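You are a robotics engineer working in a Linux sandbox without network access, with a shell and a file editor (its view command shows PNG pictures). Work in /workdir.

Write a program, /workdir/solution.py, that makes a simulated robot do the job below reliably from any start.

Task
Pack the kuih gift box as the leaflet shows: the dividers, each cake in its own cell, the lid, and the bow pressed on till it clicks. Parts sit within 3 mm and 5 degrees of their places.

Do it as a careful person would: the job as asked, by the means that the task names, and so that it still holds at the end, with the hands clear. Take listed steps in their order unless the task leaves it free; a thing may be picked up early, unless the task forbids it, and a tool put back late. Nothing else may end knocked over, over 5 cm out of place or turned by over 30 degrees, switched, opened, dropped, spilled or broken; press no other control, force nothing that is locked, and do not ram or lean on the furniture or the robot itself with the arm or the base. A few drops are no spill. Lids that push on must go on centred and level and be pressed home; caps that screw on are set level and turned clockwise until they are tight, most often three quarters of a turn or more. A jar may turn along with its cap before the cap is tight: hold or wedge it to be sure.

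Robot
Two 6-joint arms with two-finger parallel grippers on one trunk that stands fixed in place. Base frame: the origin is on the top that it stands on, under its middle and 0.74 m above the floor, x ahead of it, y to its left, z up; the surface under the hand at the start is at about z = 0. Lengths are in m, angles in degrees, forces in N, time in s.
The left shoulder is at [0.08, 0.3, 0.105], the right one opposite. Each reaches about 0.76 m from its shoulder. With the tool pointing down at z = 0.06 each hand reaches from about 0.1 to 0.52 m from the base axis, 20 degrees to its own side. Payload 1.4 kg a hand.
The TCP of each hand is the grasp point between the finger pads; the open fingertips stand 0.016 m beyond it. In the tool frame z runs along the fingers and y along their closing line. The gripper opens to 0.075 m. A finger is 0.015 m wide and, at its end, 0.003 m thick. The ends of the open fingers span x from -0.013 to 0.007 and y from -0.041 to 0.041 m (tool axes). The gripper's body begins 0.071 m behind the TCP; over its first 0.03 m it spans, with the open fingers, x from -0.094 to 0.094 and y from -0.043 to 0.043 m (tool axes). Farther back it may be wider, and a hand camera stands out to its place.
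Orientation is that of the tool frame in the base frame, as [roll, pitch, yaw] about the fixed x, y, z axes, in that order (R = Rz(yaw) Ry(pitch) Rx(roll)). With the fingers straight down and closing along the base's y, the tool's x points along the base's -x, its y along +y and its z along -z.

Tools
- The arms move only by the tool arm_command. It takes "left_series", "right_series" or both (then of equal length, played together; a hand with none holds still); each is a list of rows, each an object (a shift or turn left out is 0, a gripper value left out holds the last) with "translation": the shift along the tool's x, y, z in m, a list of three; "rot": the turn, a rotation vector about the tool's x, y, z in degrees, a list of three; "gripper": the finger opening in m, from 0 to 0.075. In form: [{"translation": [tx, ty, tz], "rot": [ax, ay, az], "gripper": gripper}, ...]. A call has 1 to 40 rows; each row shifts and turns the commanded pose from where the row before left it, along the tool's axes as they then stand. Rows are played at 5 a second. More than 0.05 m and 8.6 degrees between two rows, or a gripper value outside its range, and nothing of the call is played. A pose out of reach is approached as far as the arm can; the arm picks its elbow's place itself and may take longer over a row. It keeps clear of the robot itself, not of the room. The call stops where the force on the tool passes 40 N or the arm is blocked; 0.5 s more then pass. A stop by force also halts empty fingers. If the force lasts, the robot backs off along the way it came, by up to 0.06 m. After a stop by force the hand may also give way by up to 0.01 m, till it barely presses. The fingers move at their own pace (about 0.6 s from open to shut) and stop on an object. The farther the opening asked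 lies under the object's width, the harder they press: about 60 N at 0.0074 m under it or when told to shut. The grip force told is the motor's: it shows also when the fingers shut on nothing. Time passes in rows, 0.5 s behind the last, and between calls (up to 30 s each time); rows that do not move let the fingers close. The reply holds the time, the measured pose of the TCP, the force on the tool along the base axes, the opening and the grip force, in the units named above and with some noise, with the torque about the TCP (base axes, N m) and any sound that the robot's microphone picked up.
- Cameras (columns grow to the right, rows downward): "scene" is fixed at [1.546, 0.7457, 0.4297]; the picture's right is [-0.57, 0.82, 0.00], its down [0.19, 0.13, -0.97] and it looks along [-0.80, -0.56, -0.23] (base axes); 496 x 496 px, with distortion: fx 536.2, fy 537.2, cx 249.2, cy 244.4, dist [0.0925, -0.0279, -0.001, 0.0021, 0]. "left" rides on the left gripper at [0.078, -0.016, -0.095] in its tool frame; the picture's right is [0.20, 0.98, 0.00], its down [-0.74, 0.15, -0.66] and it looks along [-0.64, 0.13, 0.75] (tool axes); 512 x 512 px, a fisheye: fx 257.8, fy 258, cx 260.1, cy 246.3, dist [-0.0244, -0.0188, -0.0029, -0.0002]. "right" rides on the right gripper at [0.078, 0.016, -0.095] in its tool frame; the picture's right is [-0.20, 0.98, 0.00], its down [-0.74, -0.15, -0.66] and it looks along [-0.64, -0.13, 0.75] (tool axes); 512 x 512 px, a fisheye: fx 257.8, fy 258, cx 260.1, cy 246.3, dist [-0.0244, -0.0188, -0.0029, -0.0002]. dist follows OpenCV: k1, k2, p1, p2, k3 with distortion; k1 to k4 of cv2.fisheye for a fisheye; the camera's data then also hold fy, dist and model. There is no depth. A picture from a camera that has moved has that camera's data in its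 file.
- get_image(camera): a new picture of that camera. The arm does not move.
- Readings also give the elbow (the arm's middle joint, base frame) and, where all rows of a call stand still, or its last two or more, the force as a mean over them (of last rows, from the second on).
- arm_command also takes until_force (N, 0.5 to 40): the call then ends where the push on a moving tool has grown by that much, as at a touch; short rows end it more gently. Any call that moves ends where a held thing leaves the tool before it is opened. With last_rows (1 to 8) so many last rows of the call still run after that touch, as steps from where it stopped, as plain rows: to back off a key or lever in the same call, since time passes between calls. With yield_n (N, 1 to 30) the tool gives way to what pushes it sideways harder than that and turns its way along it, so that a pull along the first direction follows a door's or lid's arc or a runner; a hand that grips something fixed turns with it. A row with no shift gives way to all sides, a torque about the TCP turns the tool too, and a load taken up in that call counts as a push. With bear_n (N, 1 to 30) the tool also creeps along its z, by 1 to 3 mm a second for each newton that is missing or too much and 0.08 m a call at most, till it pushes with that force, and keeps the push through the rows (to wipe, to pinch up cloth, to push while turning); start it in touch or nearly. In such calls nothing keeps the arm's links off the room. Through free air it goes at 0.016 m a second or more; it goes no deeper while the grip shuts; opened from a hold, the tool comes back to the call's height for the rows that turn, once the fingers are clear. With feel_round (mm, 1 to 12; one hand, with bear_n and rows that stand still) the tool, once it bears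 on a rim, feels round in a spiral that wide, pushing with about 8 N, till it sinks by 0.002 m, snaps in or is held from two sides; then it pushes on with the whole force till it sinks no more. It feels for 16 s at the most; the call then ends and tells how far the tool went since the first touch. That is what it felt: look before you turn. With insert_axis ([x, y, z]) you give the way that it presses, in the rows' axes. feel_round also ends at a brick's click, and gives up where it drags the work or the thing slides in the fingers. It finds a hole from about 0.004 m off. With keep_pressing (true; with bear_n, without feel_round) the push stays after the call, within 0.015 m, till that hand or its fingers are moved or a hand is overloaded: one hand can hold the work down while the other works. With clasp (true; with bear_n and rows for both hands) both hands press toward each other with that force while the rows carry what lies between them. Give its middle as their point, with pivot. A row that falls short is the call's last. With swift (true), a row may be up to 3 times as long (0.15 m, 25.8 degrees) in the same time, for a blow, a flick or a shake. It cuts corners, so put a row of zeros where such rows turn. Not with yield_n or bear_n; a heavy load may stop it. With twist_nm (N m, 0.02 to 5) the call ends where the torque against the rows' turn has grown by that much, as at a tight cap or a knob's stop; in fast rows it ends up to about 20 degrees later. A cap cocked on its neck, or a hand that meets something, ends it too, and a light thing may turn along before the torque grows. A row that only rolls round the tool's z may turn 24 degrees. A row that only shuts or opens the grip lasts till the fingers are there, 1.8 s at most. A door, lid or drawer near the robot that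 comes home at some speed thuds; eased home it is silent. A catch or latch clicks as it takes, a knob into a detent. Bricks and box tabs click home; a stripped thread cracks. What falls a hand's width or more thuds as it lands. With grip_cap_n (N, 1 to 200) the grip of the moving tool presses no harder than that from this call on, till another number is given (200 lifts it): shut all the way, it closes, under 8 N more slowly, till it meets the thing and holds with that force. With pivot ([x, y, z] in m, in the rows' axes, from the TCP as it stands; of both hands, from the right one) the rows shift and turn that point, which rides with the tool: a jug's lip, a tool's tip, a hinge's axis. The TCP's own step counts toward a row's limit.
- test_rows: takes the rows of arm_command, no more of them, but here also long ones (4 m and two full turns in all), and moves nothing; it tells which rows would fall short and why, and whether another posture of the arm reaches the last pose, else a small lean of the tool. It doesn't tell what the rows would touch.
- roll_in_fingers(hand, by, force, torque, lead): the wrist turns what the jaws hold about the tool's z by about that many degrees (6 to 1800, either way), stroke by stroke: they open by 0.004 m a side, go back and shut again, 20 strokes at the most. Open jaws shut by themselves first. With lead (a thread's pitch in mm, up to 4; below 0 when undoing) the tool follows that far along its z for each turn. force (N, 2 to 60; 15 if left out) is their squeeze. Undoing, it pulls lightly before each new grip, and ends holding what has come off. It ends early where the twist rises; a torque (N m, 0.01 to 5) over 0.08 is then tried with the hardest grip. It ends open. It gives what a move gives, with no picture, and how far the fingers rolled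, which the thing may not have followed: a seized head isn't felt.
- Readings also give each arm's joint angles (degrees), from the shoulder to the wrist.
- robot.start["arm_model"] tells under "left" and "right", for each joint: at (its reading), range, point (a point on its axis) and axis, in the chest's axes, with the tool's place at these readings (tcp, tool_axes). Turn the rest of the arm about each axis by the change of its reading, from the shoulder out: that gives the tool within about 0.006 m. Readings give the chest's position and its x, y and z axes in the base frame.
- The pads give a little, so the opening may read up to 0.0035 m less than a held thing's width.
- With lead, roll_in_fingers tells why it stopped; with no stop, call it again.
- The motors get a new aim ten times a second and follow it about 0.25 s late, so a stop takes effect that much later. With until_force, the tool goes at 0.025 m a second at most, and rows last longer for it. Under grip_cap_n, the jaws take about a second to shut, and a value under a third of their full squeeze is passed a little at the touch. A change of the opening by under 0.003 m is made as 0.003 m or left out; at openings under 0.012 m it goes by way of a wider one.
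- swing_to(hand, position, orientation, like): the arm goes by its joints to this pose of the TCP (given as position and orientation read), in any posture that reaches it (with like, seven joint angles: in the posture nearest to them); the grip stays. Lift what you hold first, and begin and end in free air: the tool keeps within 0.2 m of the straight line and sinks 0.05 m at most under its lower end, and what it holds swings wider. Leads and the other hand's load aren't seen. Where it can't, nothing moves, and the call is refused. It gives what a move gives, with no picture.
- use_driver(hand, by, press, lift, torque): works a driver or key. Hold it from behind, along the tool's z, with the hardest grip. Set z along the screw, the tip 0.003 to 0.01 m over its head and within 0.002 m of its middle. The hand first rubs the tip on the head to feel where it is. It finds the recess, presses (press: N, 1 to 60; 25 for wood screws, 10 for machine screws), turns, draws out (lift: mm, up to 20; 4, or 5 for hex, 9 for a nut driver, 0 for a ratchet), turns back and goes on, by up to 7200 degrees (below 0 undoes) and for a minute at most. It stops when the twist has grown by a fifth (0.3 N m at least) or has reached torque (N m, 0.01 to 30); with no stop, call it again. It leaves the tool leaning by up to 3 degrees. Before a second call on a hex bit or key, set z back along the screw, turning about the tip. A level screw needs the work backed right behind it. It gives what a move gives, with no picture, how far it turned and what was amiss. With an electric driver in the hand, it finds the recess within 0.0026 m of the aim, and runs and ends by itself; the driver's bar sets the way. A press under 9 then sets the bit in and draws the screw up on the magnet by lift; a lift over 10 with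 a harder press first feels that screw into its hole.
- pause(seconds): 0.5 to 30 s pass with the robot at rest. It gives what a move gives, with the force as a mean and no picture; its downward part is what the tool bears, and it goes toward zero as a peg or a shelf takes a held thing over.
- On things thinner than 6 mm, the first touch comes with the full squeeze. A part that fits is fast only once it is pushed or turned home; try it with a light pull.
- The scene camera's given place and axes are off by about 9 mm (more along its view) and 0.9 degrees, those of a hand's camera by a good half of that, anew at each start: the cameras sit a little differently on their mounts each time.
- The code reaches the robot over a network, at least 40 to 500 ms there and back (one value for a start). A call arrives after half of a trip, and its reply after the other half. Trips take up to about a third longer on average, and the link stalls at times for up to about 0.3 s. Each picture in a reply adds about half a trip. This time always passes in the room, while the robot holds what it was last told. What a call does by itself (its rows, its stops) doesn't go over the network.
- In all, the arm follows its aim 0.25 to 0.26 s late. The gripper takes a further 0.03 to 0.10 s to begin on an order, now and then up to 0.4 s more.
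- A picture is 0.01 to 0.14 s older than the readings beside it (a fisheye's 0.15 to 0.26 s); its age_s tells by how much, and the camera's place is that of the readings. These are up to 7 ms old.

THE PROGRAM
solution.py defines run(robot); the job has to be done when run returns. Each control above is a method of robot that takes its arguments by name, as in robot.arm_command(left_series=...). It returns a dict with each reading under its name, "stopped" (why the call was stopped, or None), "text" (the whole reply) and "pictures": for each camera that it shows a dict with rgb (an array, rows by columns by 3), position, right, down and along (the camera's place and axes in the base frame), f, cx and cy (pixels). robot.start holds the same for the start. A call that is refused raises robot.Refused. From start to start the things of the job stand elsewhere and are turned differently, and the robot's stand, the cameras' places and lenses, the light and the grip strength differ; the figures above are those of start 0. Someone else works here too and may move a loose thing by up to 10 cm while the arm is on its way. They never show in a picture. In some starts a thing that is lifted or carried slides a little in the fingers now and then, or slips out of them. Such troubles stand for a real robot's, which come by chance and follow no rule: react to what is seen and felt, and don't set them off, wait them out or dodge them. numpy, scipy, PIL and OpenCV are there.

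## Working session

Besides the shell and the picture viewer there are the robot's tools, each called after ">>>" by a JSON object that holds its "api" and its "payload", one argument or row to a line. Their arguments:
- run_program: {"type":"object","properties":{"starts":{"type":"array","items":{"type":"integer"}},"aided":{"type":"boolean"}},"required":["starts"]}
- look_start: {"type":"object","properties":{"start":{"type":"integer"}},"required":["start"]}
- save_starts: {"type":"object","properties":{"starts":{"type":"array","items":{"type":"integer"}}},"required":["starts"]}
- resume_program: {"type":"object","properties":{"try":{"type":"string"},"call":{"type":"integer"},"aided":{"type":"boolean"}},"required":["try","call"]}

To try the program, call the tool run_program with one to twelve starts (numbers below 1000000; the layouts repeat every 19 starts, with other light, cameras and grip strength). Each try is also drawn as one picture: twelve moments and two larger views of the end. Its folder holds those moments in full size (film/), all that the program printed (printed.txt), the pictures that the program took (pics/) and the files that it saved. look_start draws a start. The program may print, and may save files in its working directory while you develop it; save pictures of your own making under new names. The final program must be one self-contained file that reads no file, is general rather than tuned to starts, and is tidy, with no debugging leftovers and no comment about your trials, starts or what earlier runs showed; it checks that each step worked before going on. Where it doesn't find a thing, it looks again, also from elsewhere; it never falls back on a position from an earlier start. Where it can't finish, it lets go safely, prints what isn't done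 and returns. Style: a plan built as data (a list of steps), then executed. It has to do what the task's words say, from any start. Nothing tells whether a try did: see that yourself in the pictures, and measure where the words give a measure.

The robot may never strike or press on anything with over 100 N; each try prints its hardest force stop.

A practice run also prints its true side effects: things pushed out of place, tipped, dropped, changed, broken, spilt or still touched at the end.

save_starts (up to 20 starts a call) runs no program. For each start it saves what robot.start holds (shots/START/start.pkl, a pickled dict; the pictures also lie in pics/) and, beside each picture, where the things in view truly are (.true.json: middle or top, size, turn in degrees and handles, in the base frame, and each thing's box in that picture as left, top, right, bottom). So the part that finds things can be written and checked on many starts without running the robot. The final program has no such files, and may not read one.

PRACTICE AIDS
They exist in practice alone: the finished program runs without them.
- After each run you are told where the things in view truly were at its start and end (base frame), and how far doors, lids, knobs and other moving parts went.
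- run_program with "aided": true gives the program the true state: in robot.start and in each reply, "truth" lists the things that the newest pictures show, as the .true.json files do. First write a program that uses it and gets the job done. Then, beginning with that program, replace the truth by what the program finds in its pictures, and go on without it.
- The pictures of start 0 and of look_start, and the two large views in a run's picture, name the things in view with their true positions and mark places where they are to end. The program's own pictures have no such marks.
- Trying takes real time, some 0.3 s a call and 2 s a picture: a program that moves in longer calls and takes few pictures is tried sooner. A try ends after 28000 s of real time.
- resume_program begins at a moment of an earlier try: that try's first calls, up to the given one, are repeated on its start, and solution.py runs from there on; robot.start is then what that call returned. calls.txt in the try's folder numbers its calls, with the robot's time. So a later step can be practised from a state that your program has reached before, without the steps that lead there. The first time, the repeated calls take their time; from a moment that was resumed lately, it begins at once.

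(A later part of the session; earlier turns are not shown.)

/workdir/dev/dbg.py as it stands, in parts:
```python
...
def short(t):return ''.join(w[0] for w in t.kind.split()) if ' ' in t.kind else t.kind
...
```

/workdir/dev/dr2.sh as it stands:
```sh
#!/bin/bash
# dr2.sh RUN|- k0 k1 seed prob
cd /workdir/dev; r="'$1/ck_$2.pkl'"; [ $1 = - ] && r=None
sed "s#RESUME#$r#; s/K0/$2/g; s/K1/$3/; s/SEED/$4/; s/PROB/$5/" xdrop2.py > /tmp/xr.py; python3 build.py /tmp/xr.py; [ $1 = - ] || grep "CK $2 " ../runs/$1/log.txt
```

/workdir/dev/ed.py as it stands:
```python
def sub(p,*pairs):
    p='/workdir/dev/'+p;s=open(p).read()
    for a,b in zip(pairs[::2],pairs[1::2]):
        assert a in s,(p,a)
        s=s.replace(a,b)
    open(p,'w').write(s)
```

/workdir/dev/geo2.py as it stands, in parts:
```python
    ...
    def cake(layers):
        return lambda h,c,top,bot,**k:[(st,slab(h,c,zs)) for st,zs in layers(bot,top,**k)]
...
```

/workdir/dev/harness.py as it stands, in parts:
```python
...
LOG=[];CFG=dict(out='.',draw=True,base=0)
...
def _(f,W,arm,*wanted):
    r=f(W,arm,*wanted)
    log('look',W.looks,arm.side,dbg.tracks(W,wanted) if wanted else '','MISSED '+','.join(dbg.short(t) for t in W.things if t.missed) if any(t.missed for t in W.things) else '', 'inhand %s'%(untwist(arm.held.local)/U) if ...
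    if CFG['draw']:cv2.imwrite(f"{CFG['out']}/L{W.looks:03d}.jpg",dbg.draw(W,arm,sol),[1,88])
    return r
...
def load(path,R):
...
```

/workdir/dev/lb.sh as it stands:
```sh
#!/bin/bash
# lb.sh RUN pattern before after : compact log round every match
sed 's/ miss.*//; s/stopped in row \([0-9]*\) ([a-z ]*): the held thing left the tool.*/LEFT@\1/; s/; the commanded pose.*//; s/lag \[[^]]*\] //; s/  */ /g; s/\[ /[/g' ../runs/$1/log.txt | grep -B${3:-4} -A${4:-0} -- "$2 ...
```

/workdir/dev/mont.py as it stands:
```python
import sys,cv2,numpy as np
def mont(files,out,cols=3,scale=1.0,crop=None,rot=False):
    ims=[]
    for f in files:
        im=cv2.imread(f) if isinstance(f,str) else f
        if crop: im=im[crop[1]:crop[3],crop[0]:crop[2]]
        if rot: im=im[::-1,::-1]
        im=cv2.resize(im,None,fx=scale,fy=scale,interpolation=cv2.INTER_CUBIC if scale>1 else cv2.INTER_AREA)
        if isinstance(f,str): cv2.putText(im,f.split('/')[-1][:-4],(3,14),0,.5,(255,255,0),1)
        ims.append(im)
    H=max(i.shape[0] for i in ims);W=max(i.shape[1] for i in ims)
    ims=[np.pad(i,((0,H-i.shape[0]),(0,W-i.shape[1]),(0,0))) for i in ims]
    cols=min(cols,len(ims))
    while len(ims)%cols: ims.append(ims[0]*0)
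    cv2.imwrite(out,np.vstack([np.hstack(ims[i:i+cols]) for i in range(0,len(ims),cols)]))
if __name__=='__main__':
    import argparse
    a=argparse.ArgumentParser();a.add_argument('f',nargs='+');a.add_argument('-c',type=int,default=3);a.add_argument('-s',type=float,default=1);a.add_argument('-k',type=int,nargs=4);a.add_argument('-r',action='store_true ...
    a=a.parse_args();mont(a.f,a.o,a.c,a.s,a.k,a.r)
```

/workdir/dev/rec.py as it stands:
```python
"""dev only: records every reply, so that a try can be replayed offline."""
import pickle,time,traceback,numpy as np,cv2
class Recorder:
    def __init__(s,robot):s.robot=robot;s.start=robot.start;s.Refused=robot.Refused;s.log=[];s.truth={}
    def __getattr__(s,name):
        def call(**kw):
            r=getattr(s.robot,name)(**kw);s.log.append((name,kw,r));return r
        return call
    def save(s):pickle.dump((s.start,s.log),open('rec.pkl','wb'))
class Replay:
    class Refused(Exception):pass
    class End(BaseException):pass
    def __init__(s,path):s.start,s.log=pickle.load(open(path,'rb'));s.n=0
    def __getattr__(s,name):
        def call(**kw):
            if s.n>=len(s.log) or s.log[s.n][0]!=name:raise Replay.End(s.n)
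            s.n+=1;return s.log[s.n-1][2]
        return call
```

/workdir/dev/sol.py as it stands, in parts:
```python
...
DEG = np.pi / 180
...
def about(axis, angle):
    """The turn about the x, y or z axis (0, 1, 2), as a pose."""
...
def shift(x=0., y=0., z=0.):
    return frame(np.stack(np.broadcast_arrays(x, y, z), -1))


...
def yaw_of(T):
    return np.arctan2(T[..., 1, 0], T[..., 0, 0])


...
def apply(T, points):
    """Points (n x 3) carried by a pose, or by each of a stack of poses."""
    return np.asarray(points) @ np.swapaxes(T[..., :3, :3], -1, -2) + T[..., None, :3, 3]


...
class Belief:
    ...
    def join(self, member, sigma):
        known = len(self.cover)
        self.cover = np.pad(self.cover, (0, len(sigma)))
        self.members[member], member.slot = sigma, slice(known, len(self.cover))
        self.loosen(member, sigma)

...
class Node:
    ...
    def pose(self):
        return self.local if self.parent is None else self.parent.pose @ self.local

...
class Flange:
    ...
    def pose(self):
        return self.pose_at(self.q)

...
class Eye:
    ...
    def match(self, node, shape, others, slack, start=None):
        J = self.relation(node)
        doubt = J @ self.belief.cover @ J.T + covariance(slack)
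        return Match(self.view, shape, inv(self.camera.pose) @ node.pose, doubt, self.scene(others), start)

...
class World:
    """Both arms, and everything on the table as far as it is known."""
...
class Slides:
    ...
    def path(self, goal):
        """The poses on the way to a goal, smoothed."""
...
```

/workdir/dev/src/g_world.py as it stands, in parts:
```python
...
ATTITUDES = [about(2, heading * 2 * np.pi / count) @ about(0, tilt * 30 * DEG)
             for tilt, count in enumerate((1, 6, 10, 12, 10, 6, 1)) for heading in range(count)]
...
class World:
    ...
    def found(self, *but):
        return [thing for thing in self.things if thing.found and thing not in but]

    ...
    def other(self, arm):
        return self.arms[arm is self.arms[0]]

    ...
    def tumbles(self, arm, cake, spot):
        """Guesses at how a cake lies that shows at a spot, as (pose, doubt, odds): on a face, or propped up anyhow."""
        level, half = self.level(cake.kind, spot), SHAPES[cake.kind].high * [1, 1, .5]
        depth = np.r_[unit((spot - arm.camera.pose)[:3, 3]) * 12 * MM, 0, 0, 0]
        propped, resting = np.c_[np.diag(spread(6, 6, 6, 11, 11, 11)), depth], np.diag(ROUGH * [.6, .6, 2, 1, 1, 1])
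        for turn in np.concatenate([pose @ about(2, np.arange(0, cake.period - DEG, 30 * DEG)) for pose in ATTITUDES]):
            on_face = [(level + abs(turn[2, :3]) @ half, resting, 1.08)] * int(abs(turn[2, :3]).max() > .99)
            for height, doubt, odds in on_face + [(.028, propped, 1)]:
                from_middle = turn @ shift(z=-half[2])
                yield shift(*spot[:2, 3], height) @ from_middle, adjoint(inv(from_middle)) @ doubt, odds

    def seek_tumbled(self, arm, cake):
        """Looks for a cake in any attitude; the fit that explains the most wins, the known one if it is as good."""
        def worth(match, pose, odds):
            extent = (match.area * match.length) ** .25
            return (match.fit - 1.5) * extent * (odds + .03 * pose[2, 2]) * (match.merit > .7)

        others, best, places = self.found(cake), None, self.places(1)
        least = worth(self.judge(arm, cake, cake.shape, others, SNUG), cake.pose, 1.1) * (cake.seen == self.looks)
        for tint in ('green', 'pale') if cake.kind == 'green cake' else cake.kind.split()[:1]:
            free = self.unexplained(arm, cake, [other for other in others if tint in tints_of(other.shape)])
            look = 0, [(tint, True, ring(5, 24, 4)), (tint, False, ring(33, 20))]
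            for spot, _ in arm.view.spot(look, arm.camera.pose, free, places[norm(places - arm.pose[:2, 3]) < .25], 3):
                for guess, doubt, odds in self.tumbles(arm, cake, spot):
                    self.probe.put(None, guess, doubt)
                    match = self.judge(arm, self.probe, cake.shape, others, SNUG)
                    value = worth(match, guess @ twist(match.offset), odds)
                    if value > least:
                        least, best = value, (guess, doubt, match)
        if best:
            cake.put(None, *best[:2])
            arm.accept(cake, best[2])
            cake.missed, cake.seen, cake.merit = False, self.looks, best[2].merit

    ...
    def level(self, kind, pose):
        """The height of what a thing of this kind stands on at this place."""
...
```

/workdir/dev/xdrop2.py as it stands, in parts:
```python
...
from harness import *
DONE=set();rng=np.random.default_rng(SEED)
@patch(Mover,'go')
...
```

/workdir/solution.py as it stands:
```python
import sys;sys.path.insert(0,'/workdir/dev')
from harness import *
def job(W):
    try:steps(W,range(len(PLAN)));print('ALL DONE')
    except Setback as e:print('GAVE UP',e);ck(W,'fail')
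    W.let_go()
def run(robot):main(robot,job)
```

View /workdir/dev/v.png

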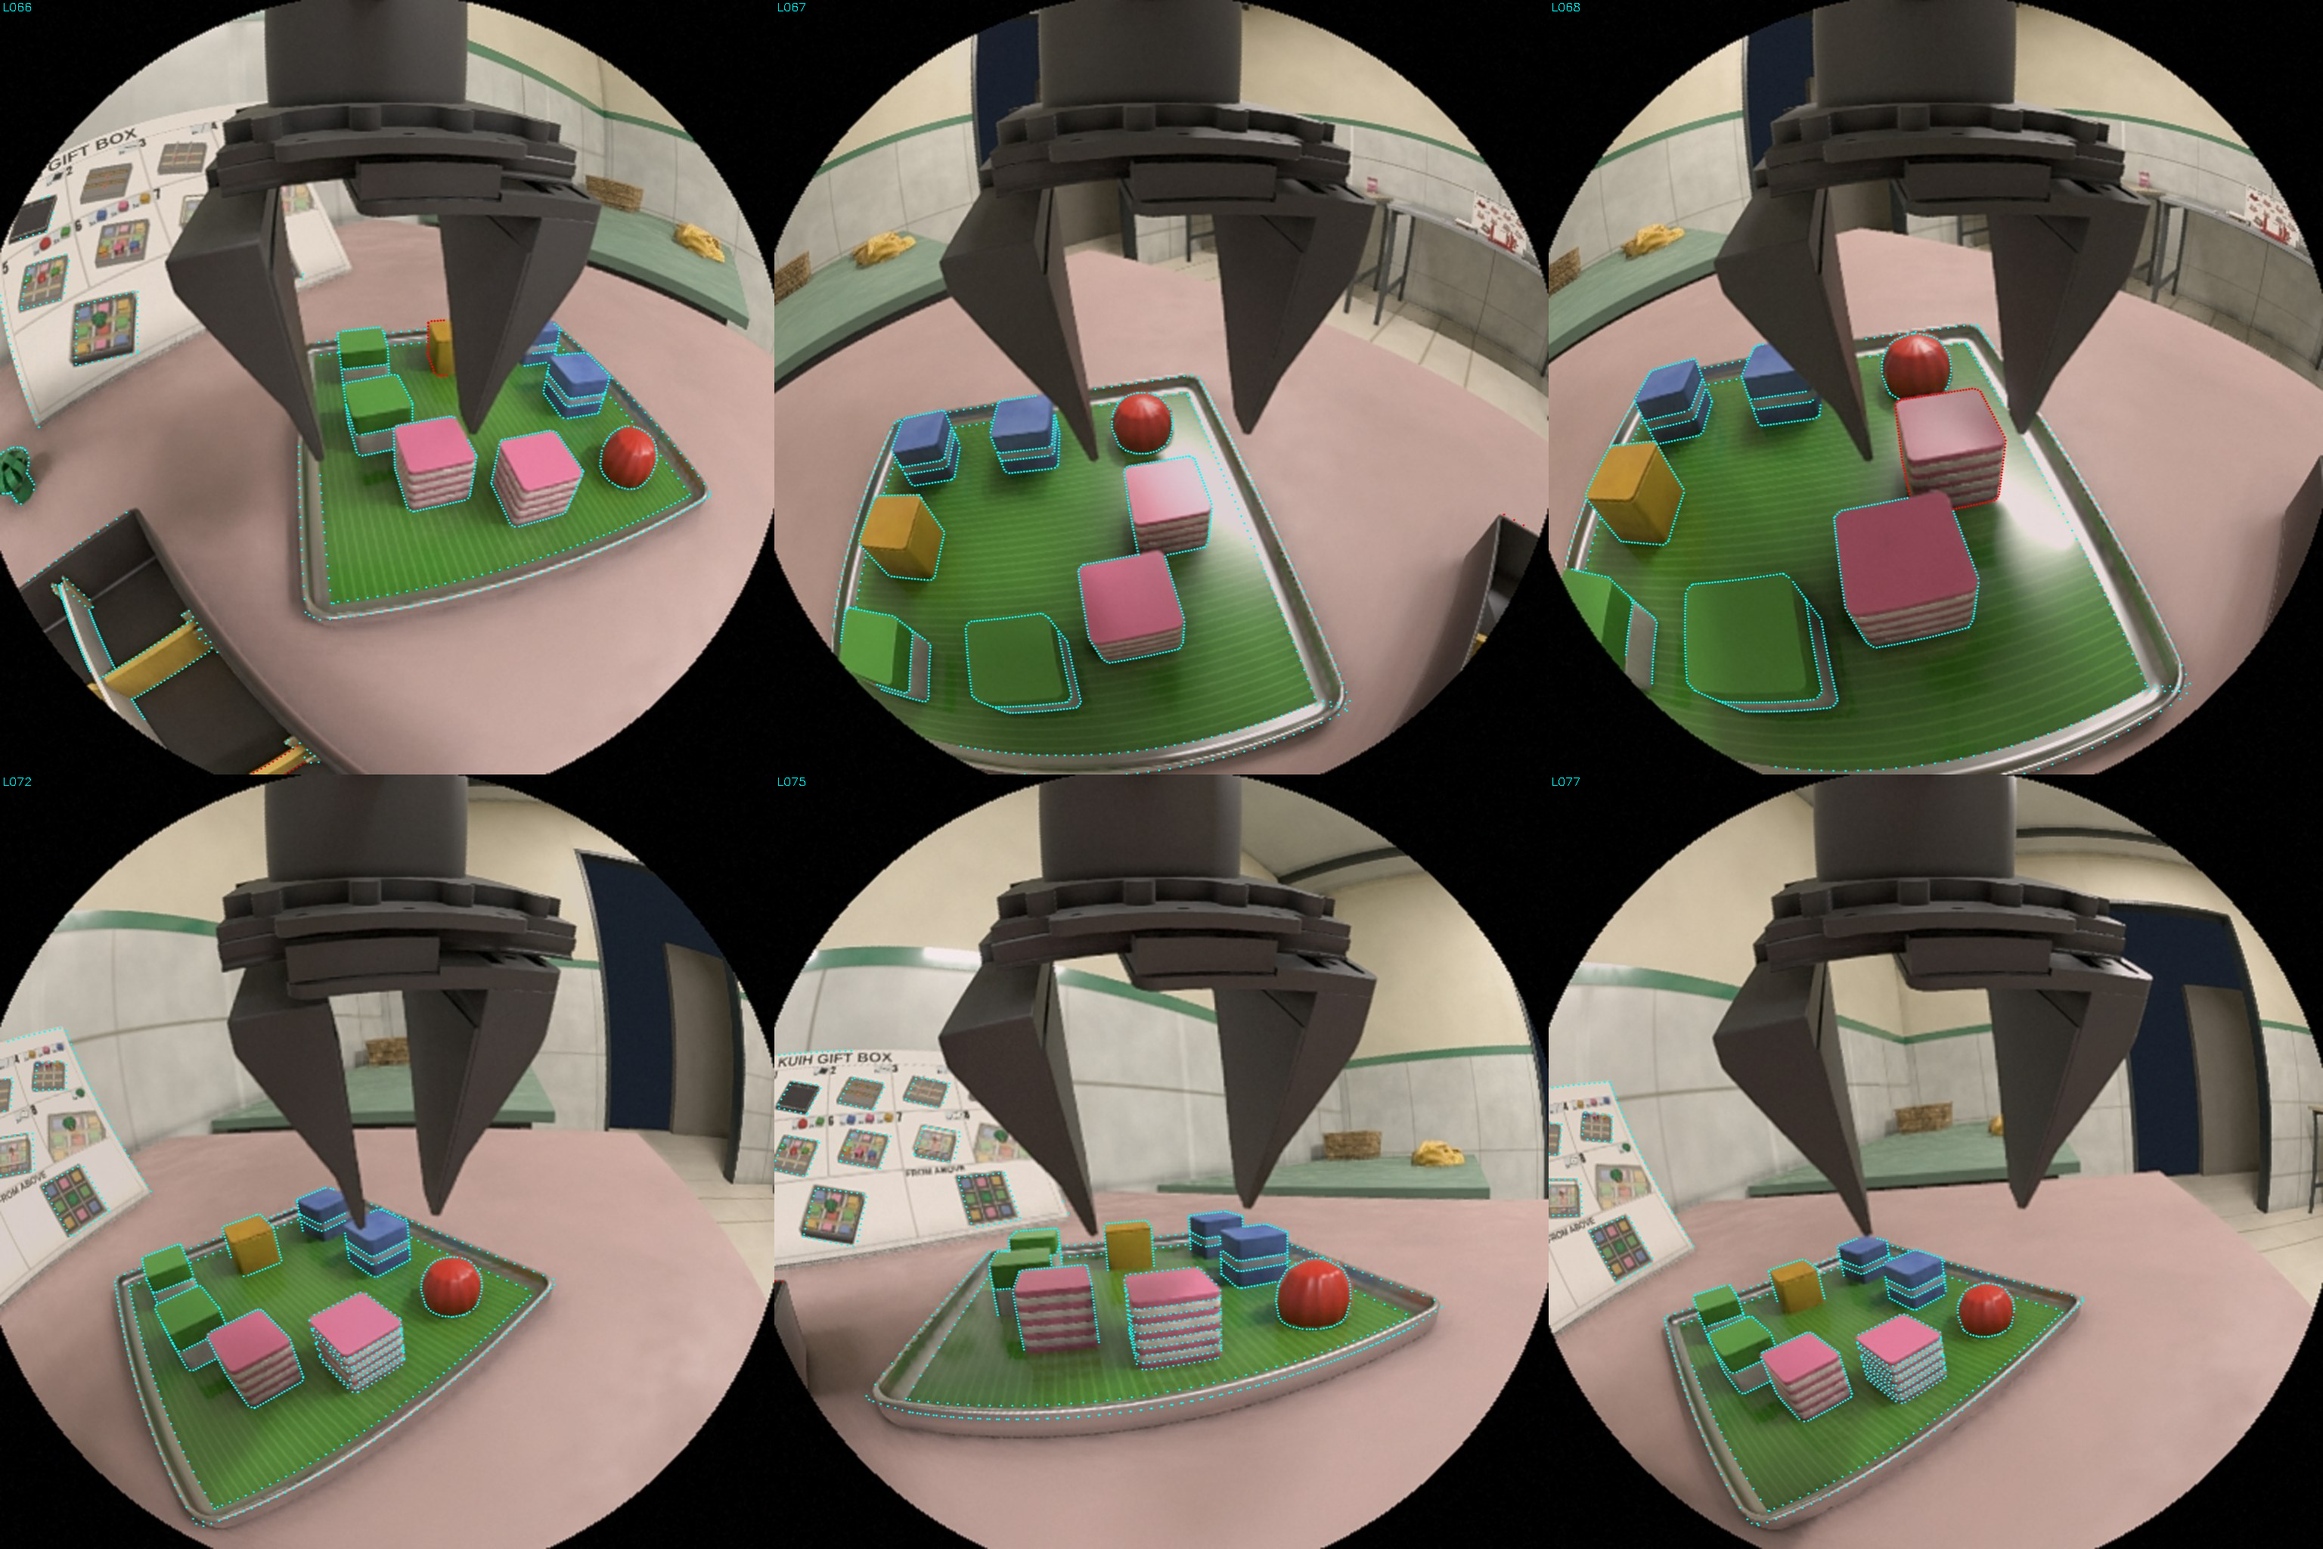

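```bash
cd /workdir/dev; cat rl.py; grep -n "TUMBLED" -B2 -A12 src/b_things.py | head -80; grep -n "cake" src/b_things.py | head -30
```

```text
"""rl.py RUN k look0 look1: replays a try from checkpoint k with the current code, as far as the calls agree."""
from harness import *
import os,re
run,k,a,b=sys.argv[1],sys.argv[2],int(sys.argv[3]),int(sys.argv[4])
R=Replay(f'/workdir/runs/{run}/rec.pkl');W=load(f'/workdir/runs/{run}/ck_{k}.pkl',R)
m=re.search(r"resume='(.*?)'",open(f'/workdir/runs/{run}/solution.py').read())
first=int(re.search(r'CK \w+ (\d+)',open(f'/workdir/runs/{run}/log.txt').read()).group(1)) if m else 0
R.n=CFG['base']-first;CFG.update(base=first,out='/tmp/rp');os.makedirs('/tmp/rp',exist_ok=True)
old=World.look
def look(W,arm,*w):
    r=old(W,arm,*w)
    if W.looks>=b:raise Replay.End()
    return r
World.look=look
try:steps(W,range(int(k),len(PLAN)))
except (Replay.End,Setback) as e:print('end',e)
for l in LOG:
    if not l.startswith(' ') and not(l.startswith('look') and int(l.split()[1])<a):print(l[:200])
124-
125-# What tells how a cake lies that may have fallen over.
126:TUMBLED = SHAPES | {
127-    'pink cake': cake_shape(*[('rice' if k % 2 else 'pink', (k * 28 / 9, (k + 1) * 28 / 9)) for k in range(9)]),
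128-    'yellow cake': cake_shape(('crumb', (0, 27.5)), ('crust', (27.5, 28))),
129-    'red cake': Shape(SHAPES['red cake'].solids + [('leaf', lathe([(17, -.3), (17, 1)]))]),
130-}
131-
132-# What an arm has to keep clear of, where that is more than the eye makes out.
133-BULKS = {
134-    'lid': Shape([('gold', brick((-97, 97), (-97, 97), (0, 16))), ('gold', lathe([(8, 16), (8, 32)], 8))]),
135-    'leaflet': Shape([('paper', [on_leaflet(u, v, 2) for u in (-4, 432) for v in (0, 307)]
136-                       + brick([-195], (-216, 216), [0])),
137-                      ('far', brick((-400, -245), (-1500, 1500), (0, 1500)))]),
138-    'red cake': Shape([('red', lathe([(17.5, 0), (17.5, 26)], 8))]),
43:def cake_shape(*layers):
103:    'pink cake': cake_shape(('pink', (0, 28))),
104:    'yellow cake': cake_shape(('yellow', (0, 28))),
105:    'blue cake': cake_shape(('blue', (0, 10)), ('rice', (10, 16)), ('blue', (16, 28))),
106:    'green cake': cake_shape(('rice', (0, 15.3)), ('green', (15.3, 28))),
107:    'red cake': Shape([('red', lathe([(15.9, 0), (17.5, 8), (16.7, 15), (13.4, 21), (5, 26)]))]),
118:PERIODS = {'yellow divider': 180, 'white divider': 180, 'rack': 180, 'leaflet': 360, 'red cake': 15, 'bow': 15,
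121:# In its cell a cake's sides are in the shade, and its top is what shows.
122:TOPS = {tint + ' cake': Shape([(tint, slab(16, 2.1, (27.5, 28))), ('shade', slab(16, 2.1, (0, 27.5)), False)])
125:# What tells how a cake lies that may have fallen over.
127:    'pink cake': cake_shape(*[('rice' if k % 2 else 'pink', (k * 28 / 9, (k + 1) * 28 / 9)) for k in range(9)]),
128:    'yellow cake': cake_shape(('crumb', (0, 27.5)), ('crust', (27.5, 28))),
129:    'red cake': Shape(SHAPES['red cake'].solids + [('leaf', lathe([(17, -.3), (17, 1)]))]),
138:    'red cake': Shape([('red', lathe([(17.5, 0), (17.5, 26)], 8))]),
157:def cake_look(tint):
168:    tops = [(kind.split()[0], True, ring(7, 26, 6) + pose[:3, 3] / MM) for kind, pose in load if 'cake' in kind]
192:    'green cake': (0, [('green', True, ring(7, 28, 6)), ('pale', True, brick([17], (-8, 0, 8), (5, 9, 13))),
194:    **{tint + ' cake': cake_look(tint) for tint in ('pink', 'yellow', 'blue', 'red')},
```

```bash
cd /workdir/dev; python3 - <<'E'
from ed import sub
sub('harness.py',
"""    if CFG['draw']:cv2""",
"""    if CFG.get('poses'):LOG[-1]+=' | '+' '.join('%s %s t%.0f y%.0f m%.2f'%(dbg.short(t),(t.pose@shift(z=.014))[:3,3]*1e3,np.arccos(min(t.pose[2,2],1))/DEG,yaw_of(t.pose)/DEG,t.merit) for t in (wanted or [])[:1])
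    elif any(t.tumbled for t in wanted):LOG[-1]+=' | '+' '.join('%s t%.0f y%.0f m%.2f'%((t.pose@shift(z=.014))[:3,3]*1e3,np.arccos(min(t.pose[2,2],1))/DEG,yaw_of(t.pose)/DEG,t.merit) for t in wanted[:1])
    if CFG['draw']:cv2""")
sub('rl.py',"old=World.look","CFG['poses']=True\nold=World.look")
E
python3 rl.py 089_start116 10 60 79 2>&1 | cut -c1-190; python3 - <<'E'
import sys;sys.path.insert(0,'/workdir/dev')
from harness import *
class R:start=Replay('/workdir/runs/089_start116/rec.pkl').start
for k in (2,10,11):
    W=load(f'/workdir/runs/089_start116/ck_{k}.pkl',R)
    print(k,[(t.pose[:2,3]*1e3,round(yaw_of(t.pose)/DEG),round(t.merit,2),t.seen) for t in W.things if t.kind=='pink cake'])
E
```

```text
Setback: the pink cake is not where it was
Setback: the pink cake is not seen
Setback: the hand was stopped
Setback: the pink cake is not where it was
end 
CK 10 154
STEP put in the yellow cake of picture 4
WAY yellow cake right 1.7 tilt 20 at [ 3.9 -0.  21.5]
look 60 right yc:98,100/186/3103/104   | yc [ 556.1 -422.3   17.9] t0 y-172 m0.94
look 61 right yc:92,100/218/4586/104   | yc [ 556.1 -422.4   17.9] t0 y-172 m0.91
look 62 right yc:96,100/128/3686/104  inhand [   3.2   -0.1   20.7 -177.2    0.    31.5] | yc [ 554.2 -421.4   65.7] t0 y-172 m0.94
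look 63 right yc:80,94/138/3682/104 box:72,89/1180/20434/127  inhand [  3.2  -0.1  20.7 177.2   0.  -31.6] | yc [ 231.1 -280.3   70. ] t0 y-130 m0.89
look 64 right yc:94,97/136/3685/105 box:73,89/1100/20816/129  inhand [  3.1  -0.   20.8 177.2   0.  -31.6] | yc [ 230.8 -278.9   59.3] t0 y-129 m0.93
look 65 right yc:98,98/176/1929/105 box:81,92/1595/24737/124   | yc [ 231.5 -279.7   20. ] t0 y-129 m0.94
SITS yellow cake True [-0.4 -0.  -0.2] 0.0 -0.1
CK 11 175
STEP put in the pink cake of picture 4
WAY pink cake right 1.1 tilt 12 at [ 3.2 -0.  21.1]
look 66 right pc:57,76/180/2659/100   | pc [ 501.7 -387.9   18.2] t0 y-164 m0.78
SETBACK the pink cake is not where it was
WAY pink cake right 1.2 tilt 12 at [-0.  -3.2 21.1]
look 67 right pc:45,66/194/2985/81   | pc [ 490.9 -437.8   18. ] t0 y-167 m0.69
look 68 right pc:54,91/230/4371/17 MISSED pc  | pc [ 490.8 -437.8   18. ] t0 y-167 m0.48
SETBACK the pink cake is not seen
look 69 right pc:66,100/198/2804/107   | pc [ 490.8 -437.8   18. ] t0 y-167 m0.90
WAY pink cake right 1.2 tilt 20 at [-0.  -3.9 21.5]
look 70 right pc:60,87/192/3018/67   | pc [ 490.7 -437.8   18.1] t0 y-167 m0.72
look 71 right pc:68,92/214/4007/60   | pc [ 490.7 -437.8   18. ] t0 y-167 m0.70
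SETBACK the hand was stopped
look 72 right pc:82,89/680/2798/95   | pc [ 490.5 -437.6   17.9] t0 y11 m0.86
look 73 right pc:70,92/771/2537/115   | pc [ 495.8 -437.8   19.9] t43 y-79 m0.88
look 74 right pc:70,88/717/2271/134   | pc [ 496.5 -437.9   20.8] t41 y-80 m0.83
look 75 right pc:49,70/785/3284/90   | pc [ 491.1 -437.8   18. ] t0 y12 m0.89
SETBACK the pink cake is not where it was
look 76 right pc:52,78/765/2754/126   | pc [ 497.8 -441.9   14.5] t28 y-79 m0.85
look 77 right pc:35,86/441/1870/100   | pc [ 491.2 -437.6   17.8] t0 y11 m0.82
look 78 right pc:64,83/590/2629/105   | pc [ 491.1 -437.5   17.9] t0 y11 m0.81
WAY pink cake right 1.8 tilt 35 at [ 0.   5.1 21.5]
look 79 right pc:83,91/174/2670/96   | pc [ 491.  -437.6   18. ] t0 y11 m0.88
2 [(array([ 476.8, -373.7]), -164, np.float64(0.92), 27), (array([ 492.5, -439. ]), -169, np.float64(0.94), 27)]
10 [(array([ 476.2, -373.8]), -164, np.float64(0.74), 59), (array([ 491.8, -438.2]), -167, np.float32(0.0), 58)]
11 [(array([ 475.8, -373.5]), -165, np.float64(0.67), 65), (array([ 491.3, -437.9]), -166, np.float64(0.66), 65)]
```

```bash
cd /workdir/dev; for r in $(ls ../runs | grep -E '^08[0-9]_' ); do f=../runs/$r/log.txt; [ -f $f ] && grep -q "STEP press the bow" $f && echo $r $(sed -n '/STEP press the bow/,$p' $f | grep -E "^ " | sed -E 's/.* p \[ *[-0-9.]+ +[-0-9.]+ +([-0-9.]+) *\].* w([0-9.]+) g([0-9.]+).*/\1:\2/' | awk -F: '$2<47&&$2>20{printf "%d:%d ", $1,$2}' | cut -c1-150); done
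```

```text
080_start107 311:27 28:35 79:35 311:27 122:35 95:44 91:45 91:45 87:45 88:45 89:45 87:45 87:45 74:45 72:45 71:45 71:45
081_start110 28:35 28:35 78:35 121:35 95:44 93:45 89:45 89:45 89:45 92:45 90:45 90:45 87:45 77:45 73:45 72:45 73:45
081_start111 27:36 74:32 119:32 93:44 88:44 89:44 89:44 90:44 87:44 87:44 87:44 87:44 73:44 71:44 71:44
081_start113 29:34 29:34 79:34 124:34 95:43 93:44 92:44 90:44 89:44 76:44 73:44 73:44
081_start114 28:33 77:33 121:33 96:44 92:45 91:45 91:45 87:45 91:45 89:45 88:45 76:45 72:45 71:45 72:45
081_start115 30:34 30:34 80:34 127:34 96:43 94:44 91:44 91:44 90:44 77:44 74:44 74:44
082_start118 26:34 75:34 119:34 93:43 89:44 83:44 82:44 87:44 87:44 71:44 70:44 70:44
082_start119 317:27 30:35 80:35 122:35 94:44 91:45 91:45 91:45 91:45 91:45 89:45 89:45 85:45 87:45 89:45 76:45 76:45 76:45
082_start121 29:36 29:36 79:36 125:36 95:44 93:45 89:45 75:45 73:45 73:45 73:45
085_start116 27:37 75:35 120:35 93:44 90:45 90:45 90:45 89:45 89:45 87:45 87:45 87:45 86:45 75:45 71:45 72:45
085_start122 27:35 78:35 122:35 94:44 91:45 91:45 90:45 89:45 88:45 75:45 71:45 71:45
085_start123 30:33 79:33 125:33 95:43 94:44 94:44 94:44 93:44 89:44 87:44 88:44 91:44 89:44 83:44 83:44 134:44 79:44 30:44 28:33 74:31 119:31 91:43 91:44 91:44 91:
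085_start124 28:35 28:35 76:35 119:35 93:44 91:44 86:44 86:44 87:44 88:44 76:44 72:44 71:44 71:44 127:40
085_start125 320:27 27:34 27:34 76:34 119:34 95:43 94:44 89:44 89:44 90:44 90:44 90:44 88:44 77:44 73:44 73:44
085_start126 315:28 25:36 25:36 74:36 118:36 91:44 90:45 90:45 90:45 88:45 85:45 85:45 72:45 69:45 69:45
085_start127 314:27 314:27 28:36 30:32 78:32 122:32 96:44 91:45 91:45 90:45 87:45 74:45 72:45 72:45
088_start120 310:27 24:35 74:35 118:35 89:43 87:44 86:44 88:44 86:44 85:44 83:44 71:44 66:44 66:44
088_start128 301:27 28:34 28:34 77:34 121:34 93:44 90:45 91:45 90:45 89:45 88:45 88:45 88:45 76:45 71:45 71:45 71:45
088_start129 28:36 28:36 77:36 116:36 122:36 95:44 93:45 93:45 92:45 90:45 92:45 90:45 88:45 89:45 76:45 72:45 72:45
088_start130 27:35 77:34 123:34 96:44 91:45 93:45 93:45 93:45 90:45 88:45 88:45 74:45 72:45 71:45
088_start131 27:34 27:34 76:34 119:34 96:44 89:45 89:45 89:45 90:45 89:45 90:45 89:45 88:45 86:45 86:45 74:45 73:45 73:45 125:39
088_start132 29:36 29:36 77:36 124:36 96:43 93:44 92:44 89:44 77:44 73:44 74:44
089_start116 30:35 30:32 78:32 123:32 95:44 93:45 92:45 92:45 89:45 75:45 72:45 72:45
089_start117 28:35 78:35 121:35 96:44 93:44 92:44 91:44 91:44 89:44 89:44 88:44 83:44 82:44 130:44 118:44 80:44 28:44 28:33 76:33 119:33 96:43 94:44 91:44 89:44 84
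089_start130 28:35 28:31 78:31 122:31 95:44 91:45 91:45 87:45 78:45 72:45 72:45 72:45
```

```bash
cd /workdir/dev; python3 mont.py ../runs/089_start117/L{141,142,143,144,151}.jpg ../runs/089_start117/L157.jpg -c 3 -s 1 -k 250 350 800 900; ./lb.sh 089_start117 'look 152' 0 45 | cut -c1-130
```

```text
look 152 right lid:73,90/1462/3663/143 inhand [10.7 0.1 26.6 174.7 -0. -43.2]
 516 t1024 r 20 p [529.6 -160.1 82.2] F [0.6 0.1 1.1] w44.3 g7.5 
 517 t1028 r 16 p [541.7 -155.2 29.3] F [1. 0. 0.] w44.3 g7.5 
 518 t1029 r 2 p [541. -155.1 27.8] F [2. 0.1 0.4] w53.2 g0.0 
 519 t1031 r 8 p [540.8 -155.1 76.3] F [-8.4 -0.6 -2.7] w53.2 g0.0 
 520 t1034 r 11 p [480.7 -156.3 82.9] F [1.4 0.2 -0.2] w53.2 g0.1 
look 153 right bow:86,92/164/2278/100 
WAY bow right 0.8 tilt 28 at [4.6 -0. 28.6]
 522 t1038 r 11 p [528.9 -158.7 81.2] F [-4.2 -0.9 -1.4] w62.1 g0.0 
look 154 right bow:91,91/174/3213/106 
 524 t1041 r 7 p [540.8 -156.7 44.2] F [-0.9 0.1 0.6] w62.1 g0.0 
look 155 right bow:91,100/262/4671/91 
 526 t1044 r 4 p [541.1 -155.9 28.9] F [-1.6 0. 1. ] w62.1 g0.1 
 527 t1045 r 2 p [540.6 -156. 27.5] F [-2.2 -0.7 -0.6] w52.1 g0.1 
 528 t1048 r 5 p [541.4 -155.7 27. ] F [1.2 0.2 0.5] w37.3 g3.0 
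 529 t1050 r 8 p [541.7 -155.1 75.6] F [-0.1 -0.4 -1.4] w37.3 g2.7 
look 156 right bow:70,93/186/3957/97 inhand [9. 0. 25.9 174.7 -0. -43.3]
 531 t1056 r 22 p [279.9 154.5 117. ] F [1.1 1.1 -0.2] w34.0 g4.7 
look 157 right bow:77,94/172/3565/86 lid:66,93/1582/4389/124 inhand [9.4 0. 26.1 174.7 -0. -43.3]
 533 t1060 r 5 p [280.6 154.7 95.1] F [-4. -7.4 -2.4] w43.7 g8.3 
look 158 right bow:69,88/208/4742/86 lid:82,94/1540/4073/115 inhand [9.7 0.1 26. 174.7 -0. -43.3]
 535 t1063 r 3 p [279.7 154.5 90.5] F [3. 5.3 1.4] w44.3 g7.6 
look 159 right bow:64,86/210/4767/84 lid:86,96/1505/4541/125 inhand [9.7 0.1 26.2 174.8 -0. -43. ]
 537 t1065 r 3 p [279.4 154.1 89. ] F [-1.7 -2.9 0.1] w44.3 g7.7 
 538 t1067 r 3 p [279.2 154.9 88.8] F [-1.2 -4. -0.7] w44.3 g7.9 
 539 t1069 r 6 p [279.7 155.9 77.3] F [1.1 0.4 1.1] w44.3 g8.0 
 540 t1070 r 3 p [280.2 156.3 72.8] F [1.5 3. 3.9] w44.3 g7.2 
 541 t1072 r 4 p [280.5 156.3 73.3] F [-0.8 -2.6 -2.2] w44.3 g7.8 
 542 t1073 r 2 p [280.5 156.3 73. ] F [-0.1 0.3 0.2] w57.2 g0.1 
 543 t1075 r 7 p [281. 156.8 123.3] F [-2.3 -5.9 -4.8] w57.2 g0.1 
look 160 right bow:75,85/230/3795/107 
SITS bow True [-0.3 0.2 0.7] 0.1 -0.1
 545 t1081 r 20 p [257.6 -331.7 317. ] F [1.1 1.4 2. ] w57.2 g0.0 
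 546 t1085 l 16 p [285.2 157.4 125.8] F [0.7 0.4 1.4] w41.6 g0.0 
 547 t1088 l 2 p [284.7 157. 123.2] F [-0.8 0.7 -0.5] w0.0 g0.1 
look 161 left bow:66,71/194/3470/116 lid:93,98/1549/2615/159 
 549 t1092 l 7 p [284.6 157.5 102.1] F [0.9 -0.1 1.1] w0.0 g0.2 
 550 t1093 l 3 p [284.6 157.5 101.6] F [0.9 -0.6 0.3] w0.0 g0.1 
 551 t1094 l 1 p [284.4 157.8 95.5] F [1.3 -1.4 1.7] w0.0 g0.1 
 552 t1095 l 3 p [284. 158.1 94.9] F [2.8 -2.1 7.5] w0.0 g0.0 
 553 t1096 l 3 p [284.2 157.7 93.5] F [3.4 -2. 13. ] w0.0 g0.4 heard: snap
 554 t1098 l 4 p [284.1 157.8 94.1] F [0.5 -0.2 2.1] w0.0 g0.0 
 555 t1100 l 8 p [284.3 157.8 140.8] F [-0.6 0.7 -0.9] w0.0 g0.0 
look 162 left bow:64,66/196/2974/116 lid:96,97/1490/2238/156 
SITS bow True [-0.3 -0.1 0.4] 0.1 -0.1
 557 t1106 l 16 p [211.7 422.3 312.3] F [0.2 -0.1 -0.8] w0.0 g0.0 
```

View /workdir/dev/v.png

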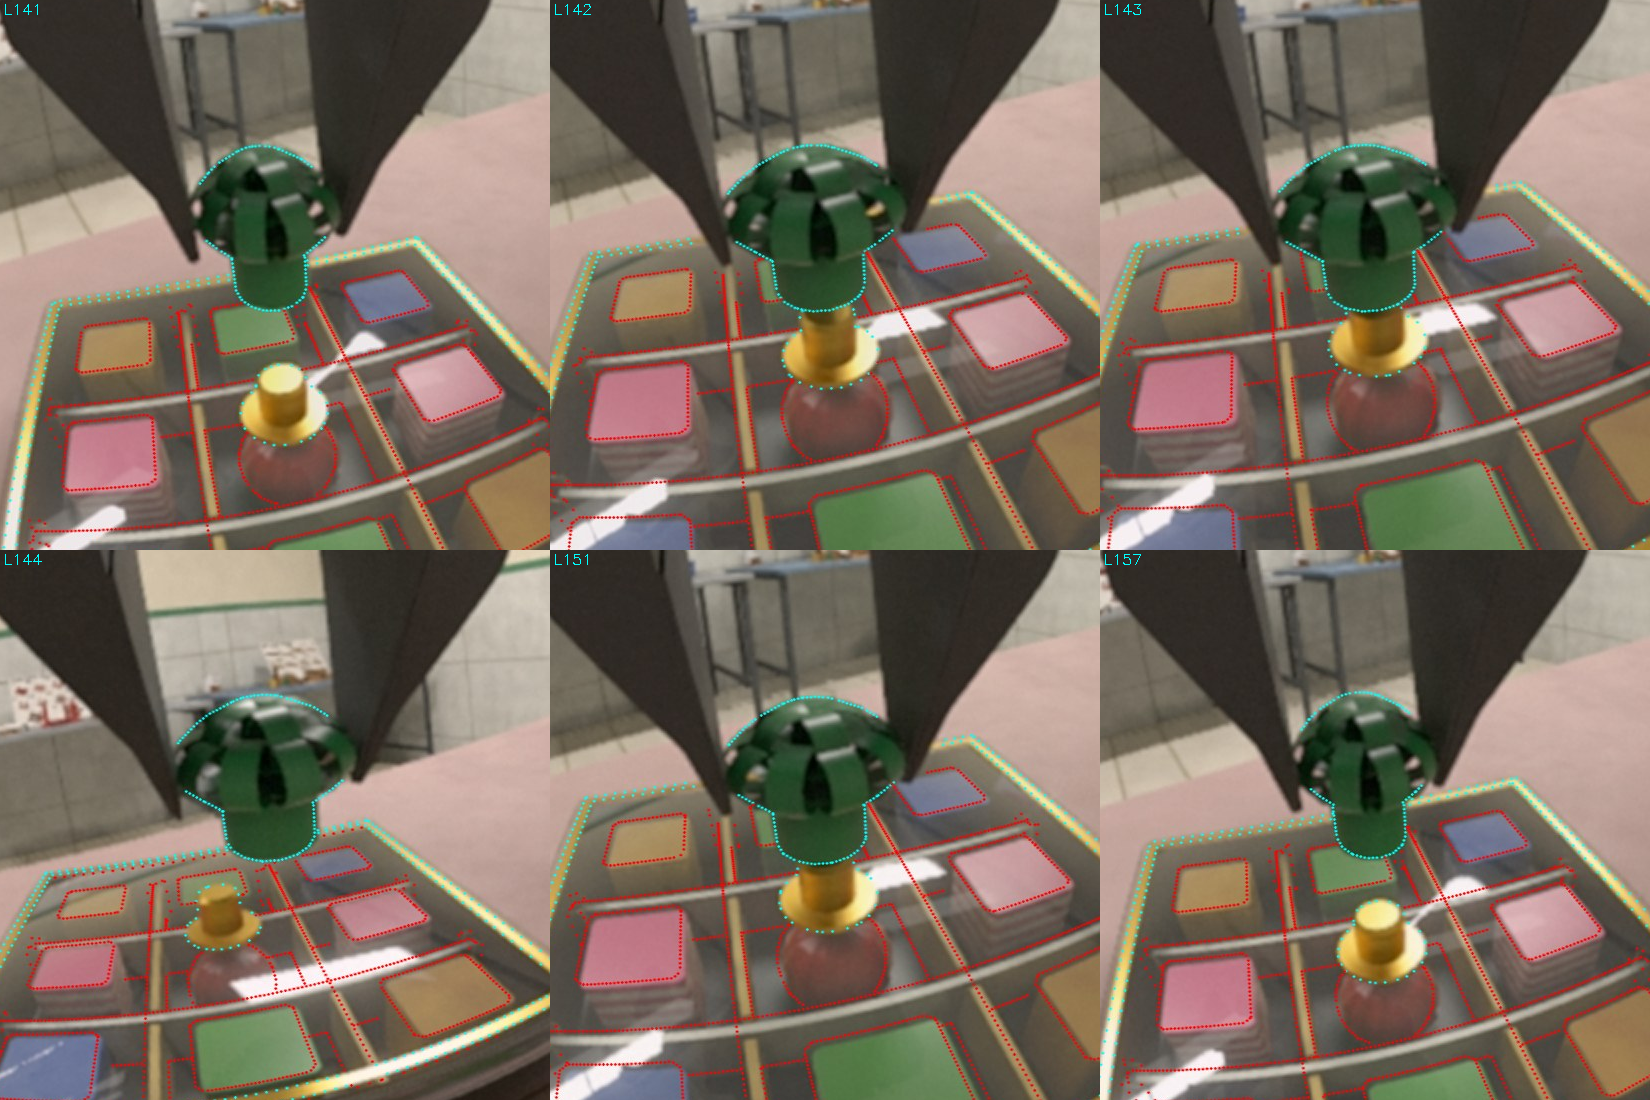

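```bash
cd /workdir/dev; python3 - <<'E'
from ed import sub
sub('src/g_world.py',
'''    def seek_tumbled(self, arm, cake):''',
'''    def rests(self, cake, pose):
        """Whether a cake can be at rest at a pose: it has something to lean on, is round or lies on a face."""
        ball = np.array([(*apply(pose, [cake.shape.middle])[0, :2], self.level(cake.kind, pose) + .03, .026)])
        leans = any(other.bulk.gap(other.pose, ball) < 0 for other in self.found(cake))
        return leans or cake.period < 45 * DEG or abs(pose[2, :3]).max() > np.cos(10 * DEG)

    def seek_tumbled(self, arm, cake):''',
'''(odds + .03 * pose[2, 2]) * (match.merit > .7)''',
'''(odds + .03 * pose[2, 2]) * (match.merit > .7 and self.rests(cake, pose))''',
'''        for turn in np.concatenate([pose @ about(2, np.arange(0, cake.period - DEG, 30 * DEG)) for pose in ATTITUDES]):
''',
'''        attitudes = [pose for pose in ATTITUDES if pose[2, 2] > -.1 or cake.kind != 'pink cake']    # alike upside down
        for turn in np.concatenate([pose @ about(2, np.arange(0, cake.period - DEG, 30 * DEG)) for pose in attitudes]):
''')
E
python3 build.py; awk 'length>120' src/*.py; python3 rl.py 089_start116 11 72 79 2>&1 | cut -c1-190 | tail -8; grep -n "'tray'" src/b_things.py
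```

```text
            return (match.fit - 1.5) * extent * (odds + .03 * pose[2, 2]) * (match.merit > .7 and self.rests(cake, pose))
SETBACK the pink cake is not seen
WAY pink cake right 1.2 tilt 20 at [-0.  -3.9 21.5]
SETBACK the hand was stopped
look 72 right pc:82,89/680/2798/95   | pc [ 490.5 -437.6   17.9] t0 y11 m0.86
look 73 right pc:70,92/771/2537/115   | pc [ 490.6 -437.5   17.8] t0 y11 m0.86
WAY pink cake right 1.2 tilt 12 at [ 0.   3.2 21.1]
look 74 right pc:62,100/198/2761/115   | pc [ 490.4 -437.4   18. ] t0 y11 m0.90
look 75 right pc:91,96/226/3602/96   | pc [ 490.4 -437.4   17.9] t0 y11 m0.91
100:    'tray': Shape([('leaf', brick((-102, 102), (-102, 102), (0, 3.3)))] + fourfold(
177:    'tray': (90, [('green', True, ring(40, 4) + ring(90, 4)), ('green', True, square(90, 4, 6)),
```

```bash
cd /workdir/dev; python3 - <<'E'
from ed import sub
sub('src/g_world.py',
'''            extent = (match.area * match.length) ** .25
            return (match.fit - 1.5) * extent * (odds + .03 * pose[2, 2]) * (match.merit > .7 and self.rests(cake, pose))
''',
'''            extent, credible = (match.area * match.length) ** .25, match.merit > .7 and self.rests(cake, pose)
            return (match.fit - 1.5) * extent * (odds + .03 * pose[2, 2]) * credible
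''')
sub('xdrop2.py',"rng=np.random.default_rng(SEED)","rng=np.random.default_rng()")
E
./dr2.sh - 0 30 0 .35; awk 'length>120' src/*.py; python3 rl.py 089_start116 11 72 73 2>&1 | cut -c1-190 | tail -2; tail -3 ../solution.py
```

```text
look 72 right pc:82,89/680/2798/95   | pc [ 490.5 -437.6   17.9] t0 y11 m0.86
look 73 right pc:70,92/771/2537/115   | pc [ 490.6 -437.5   17.8] t0 y11 m0.86
    except Setback as e:print('GAVE UP',e);ck(W,'fail')
    W.let_go()
def run(robot):main(robot,job,resume=None)
```

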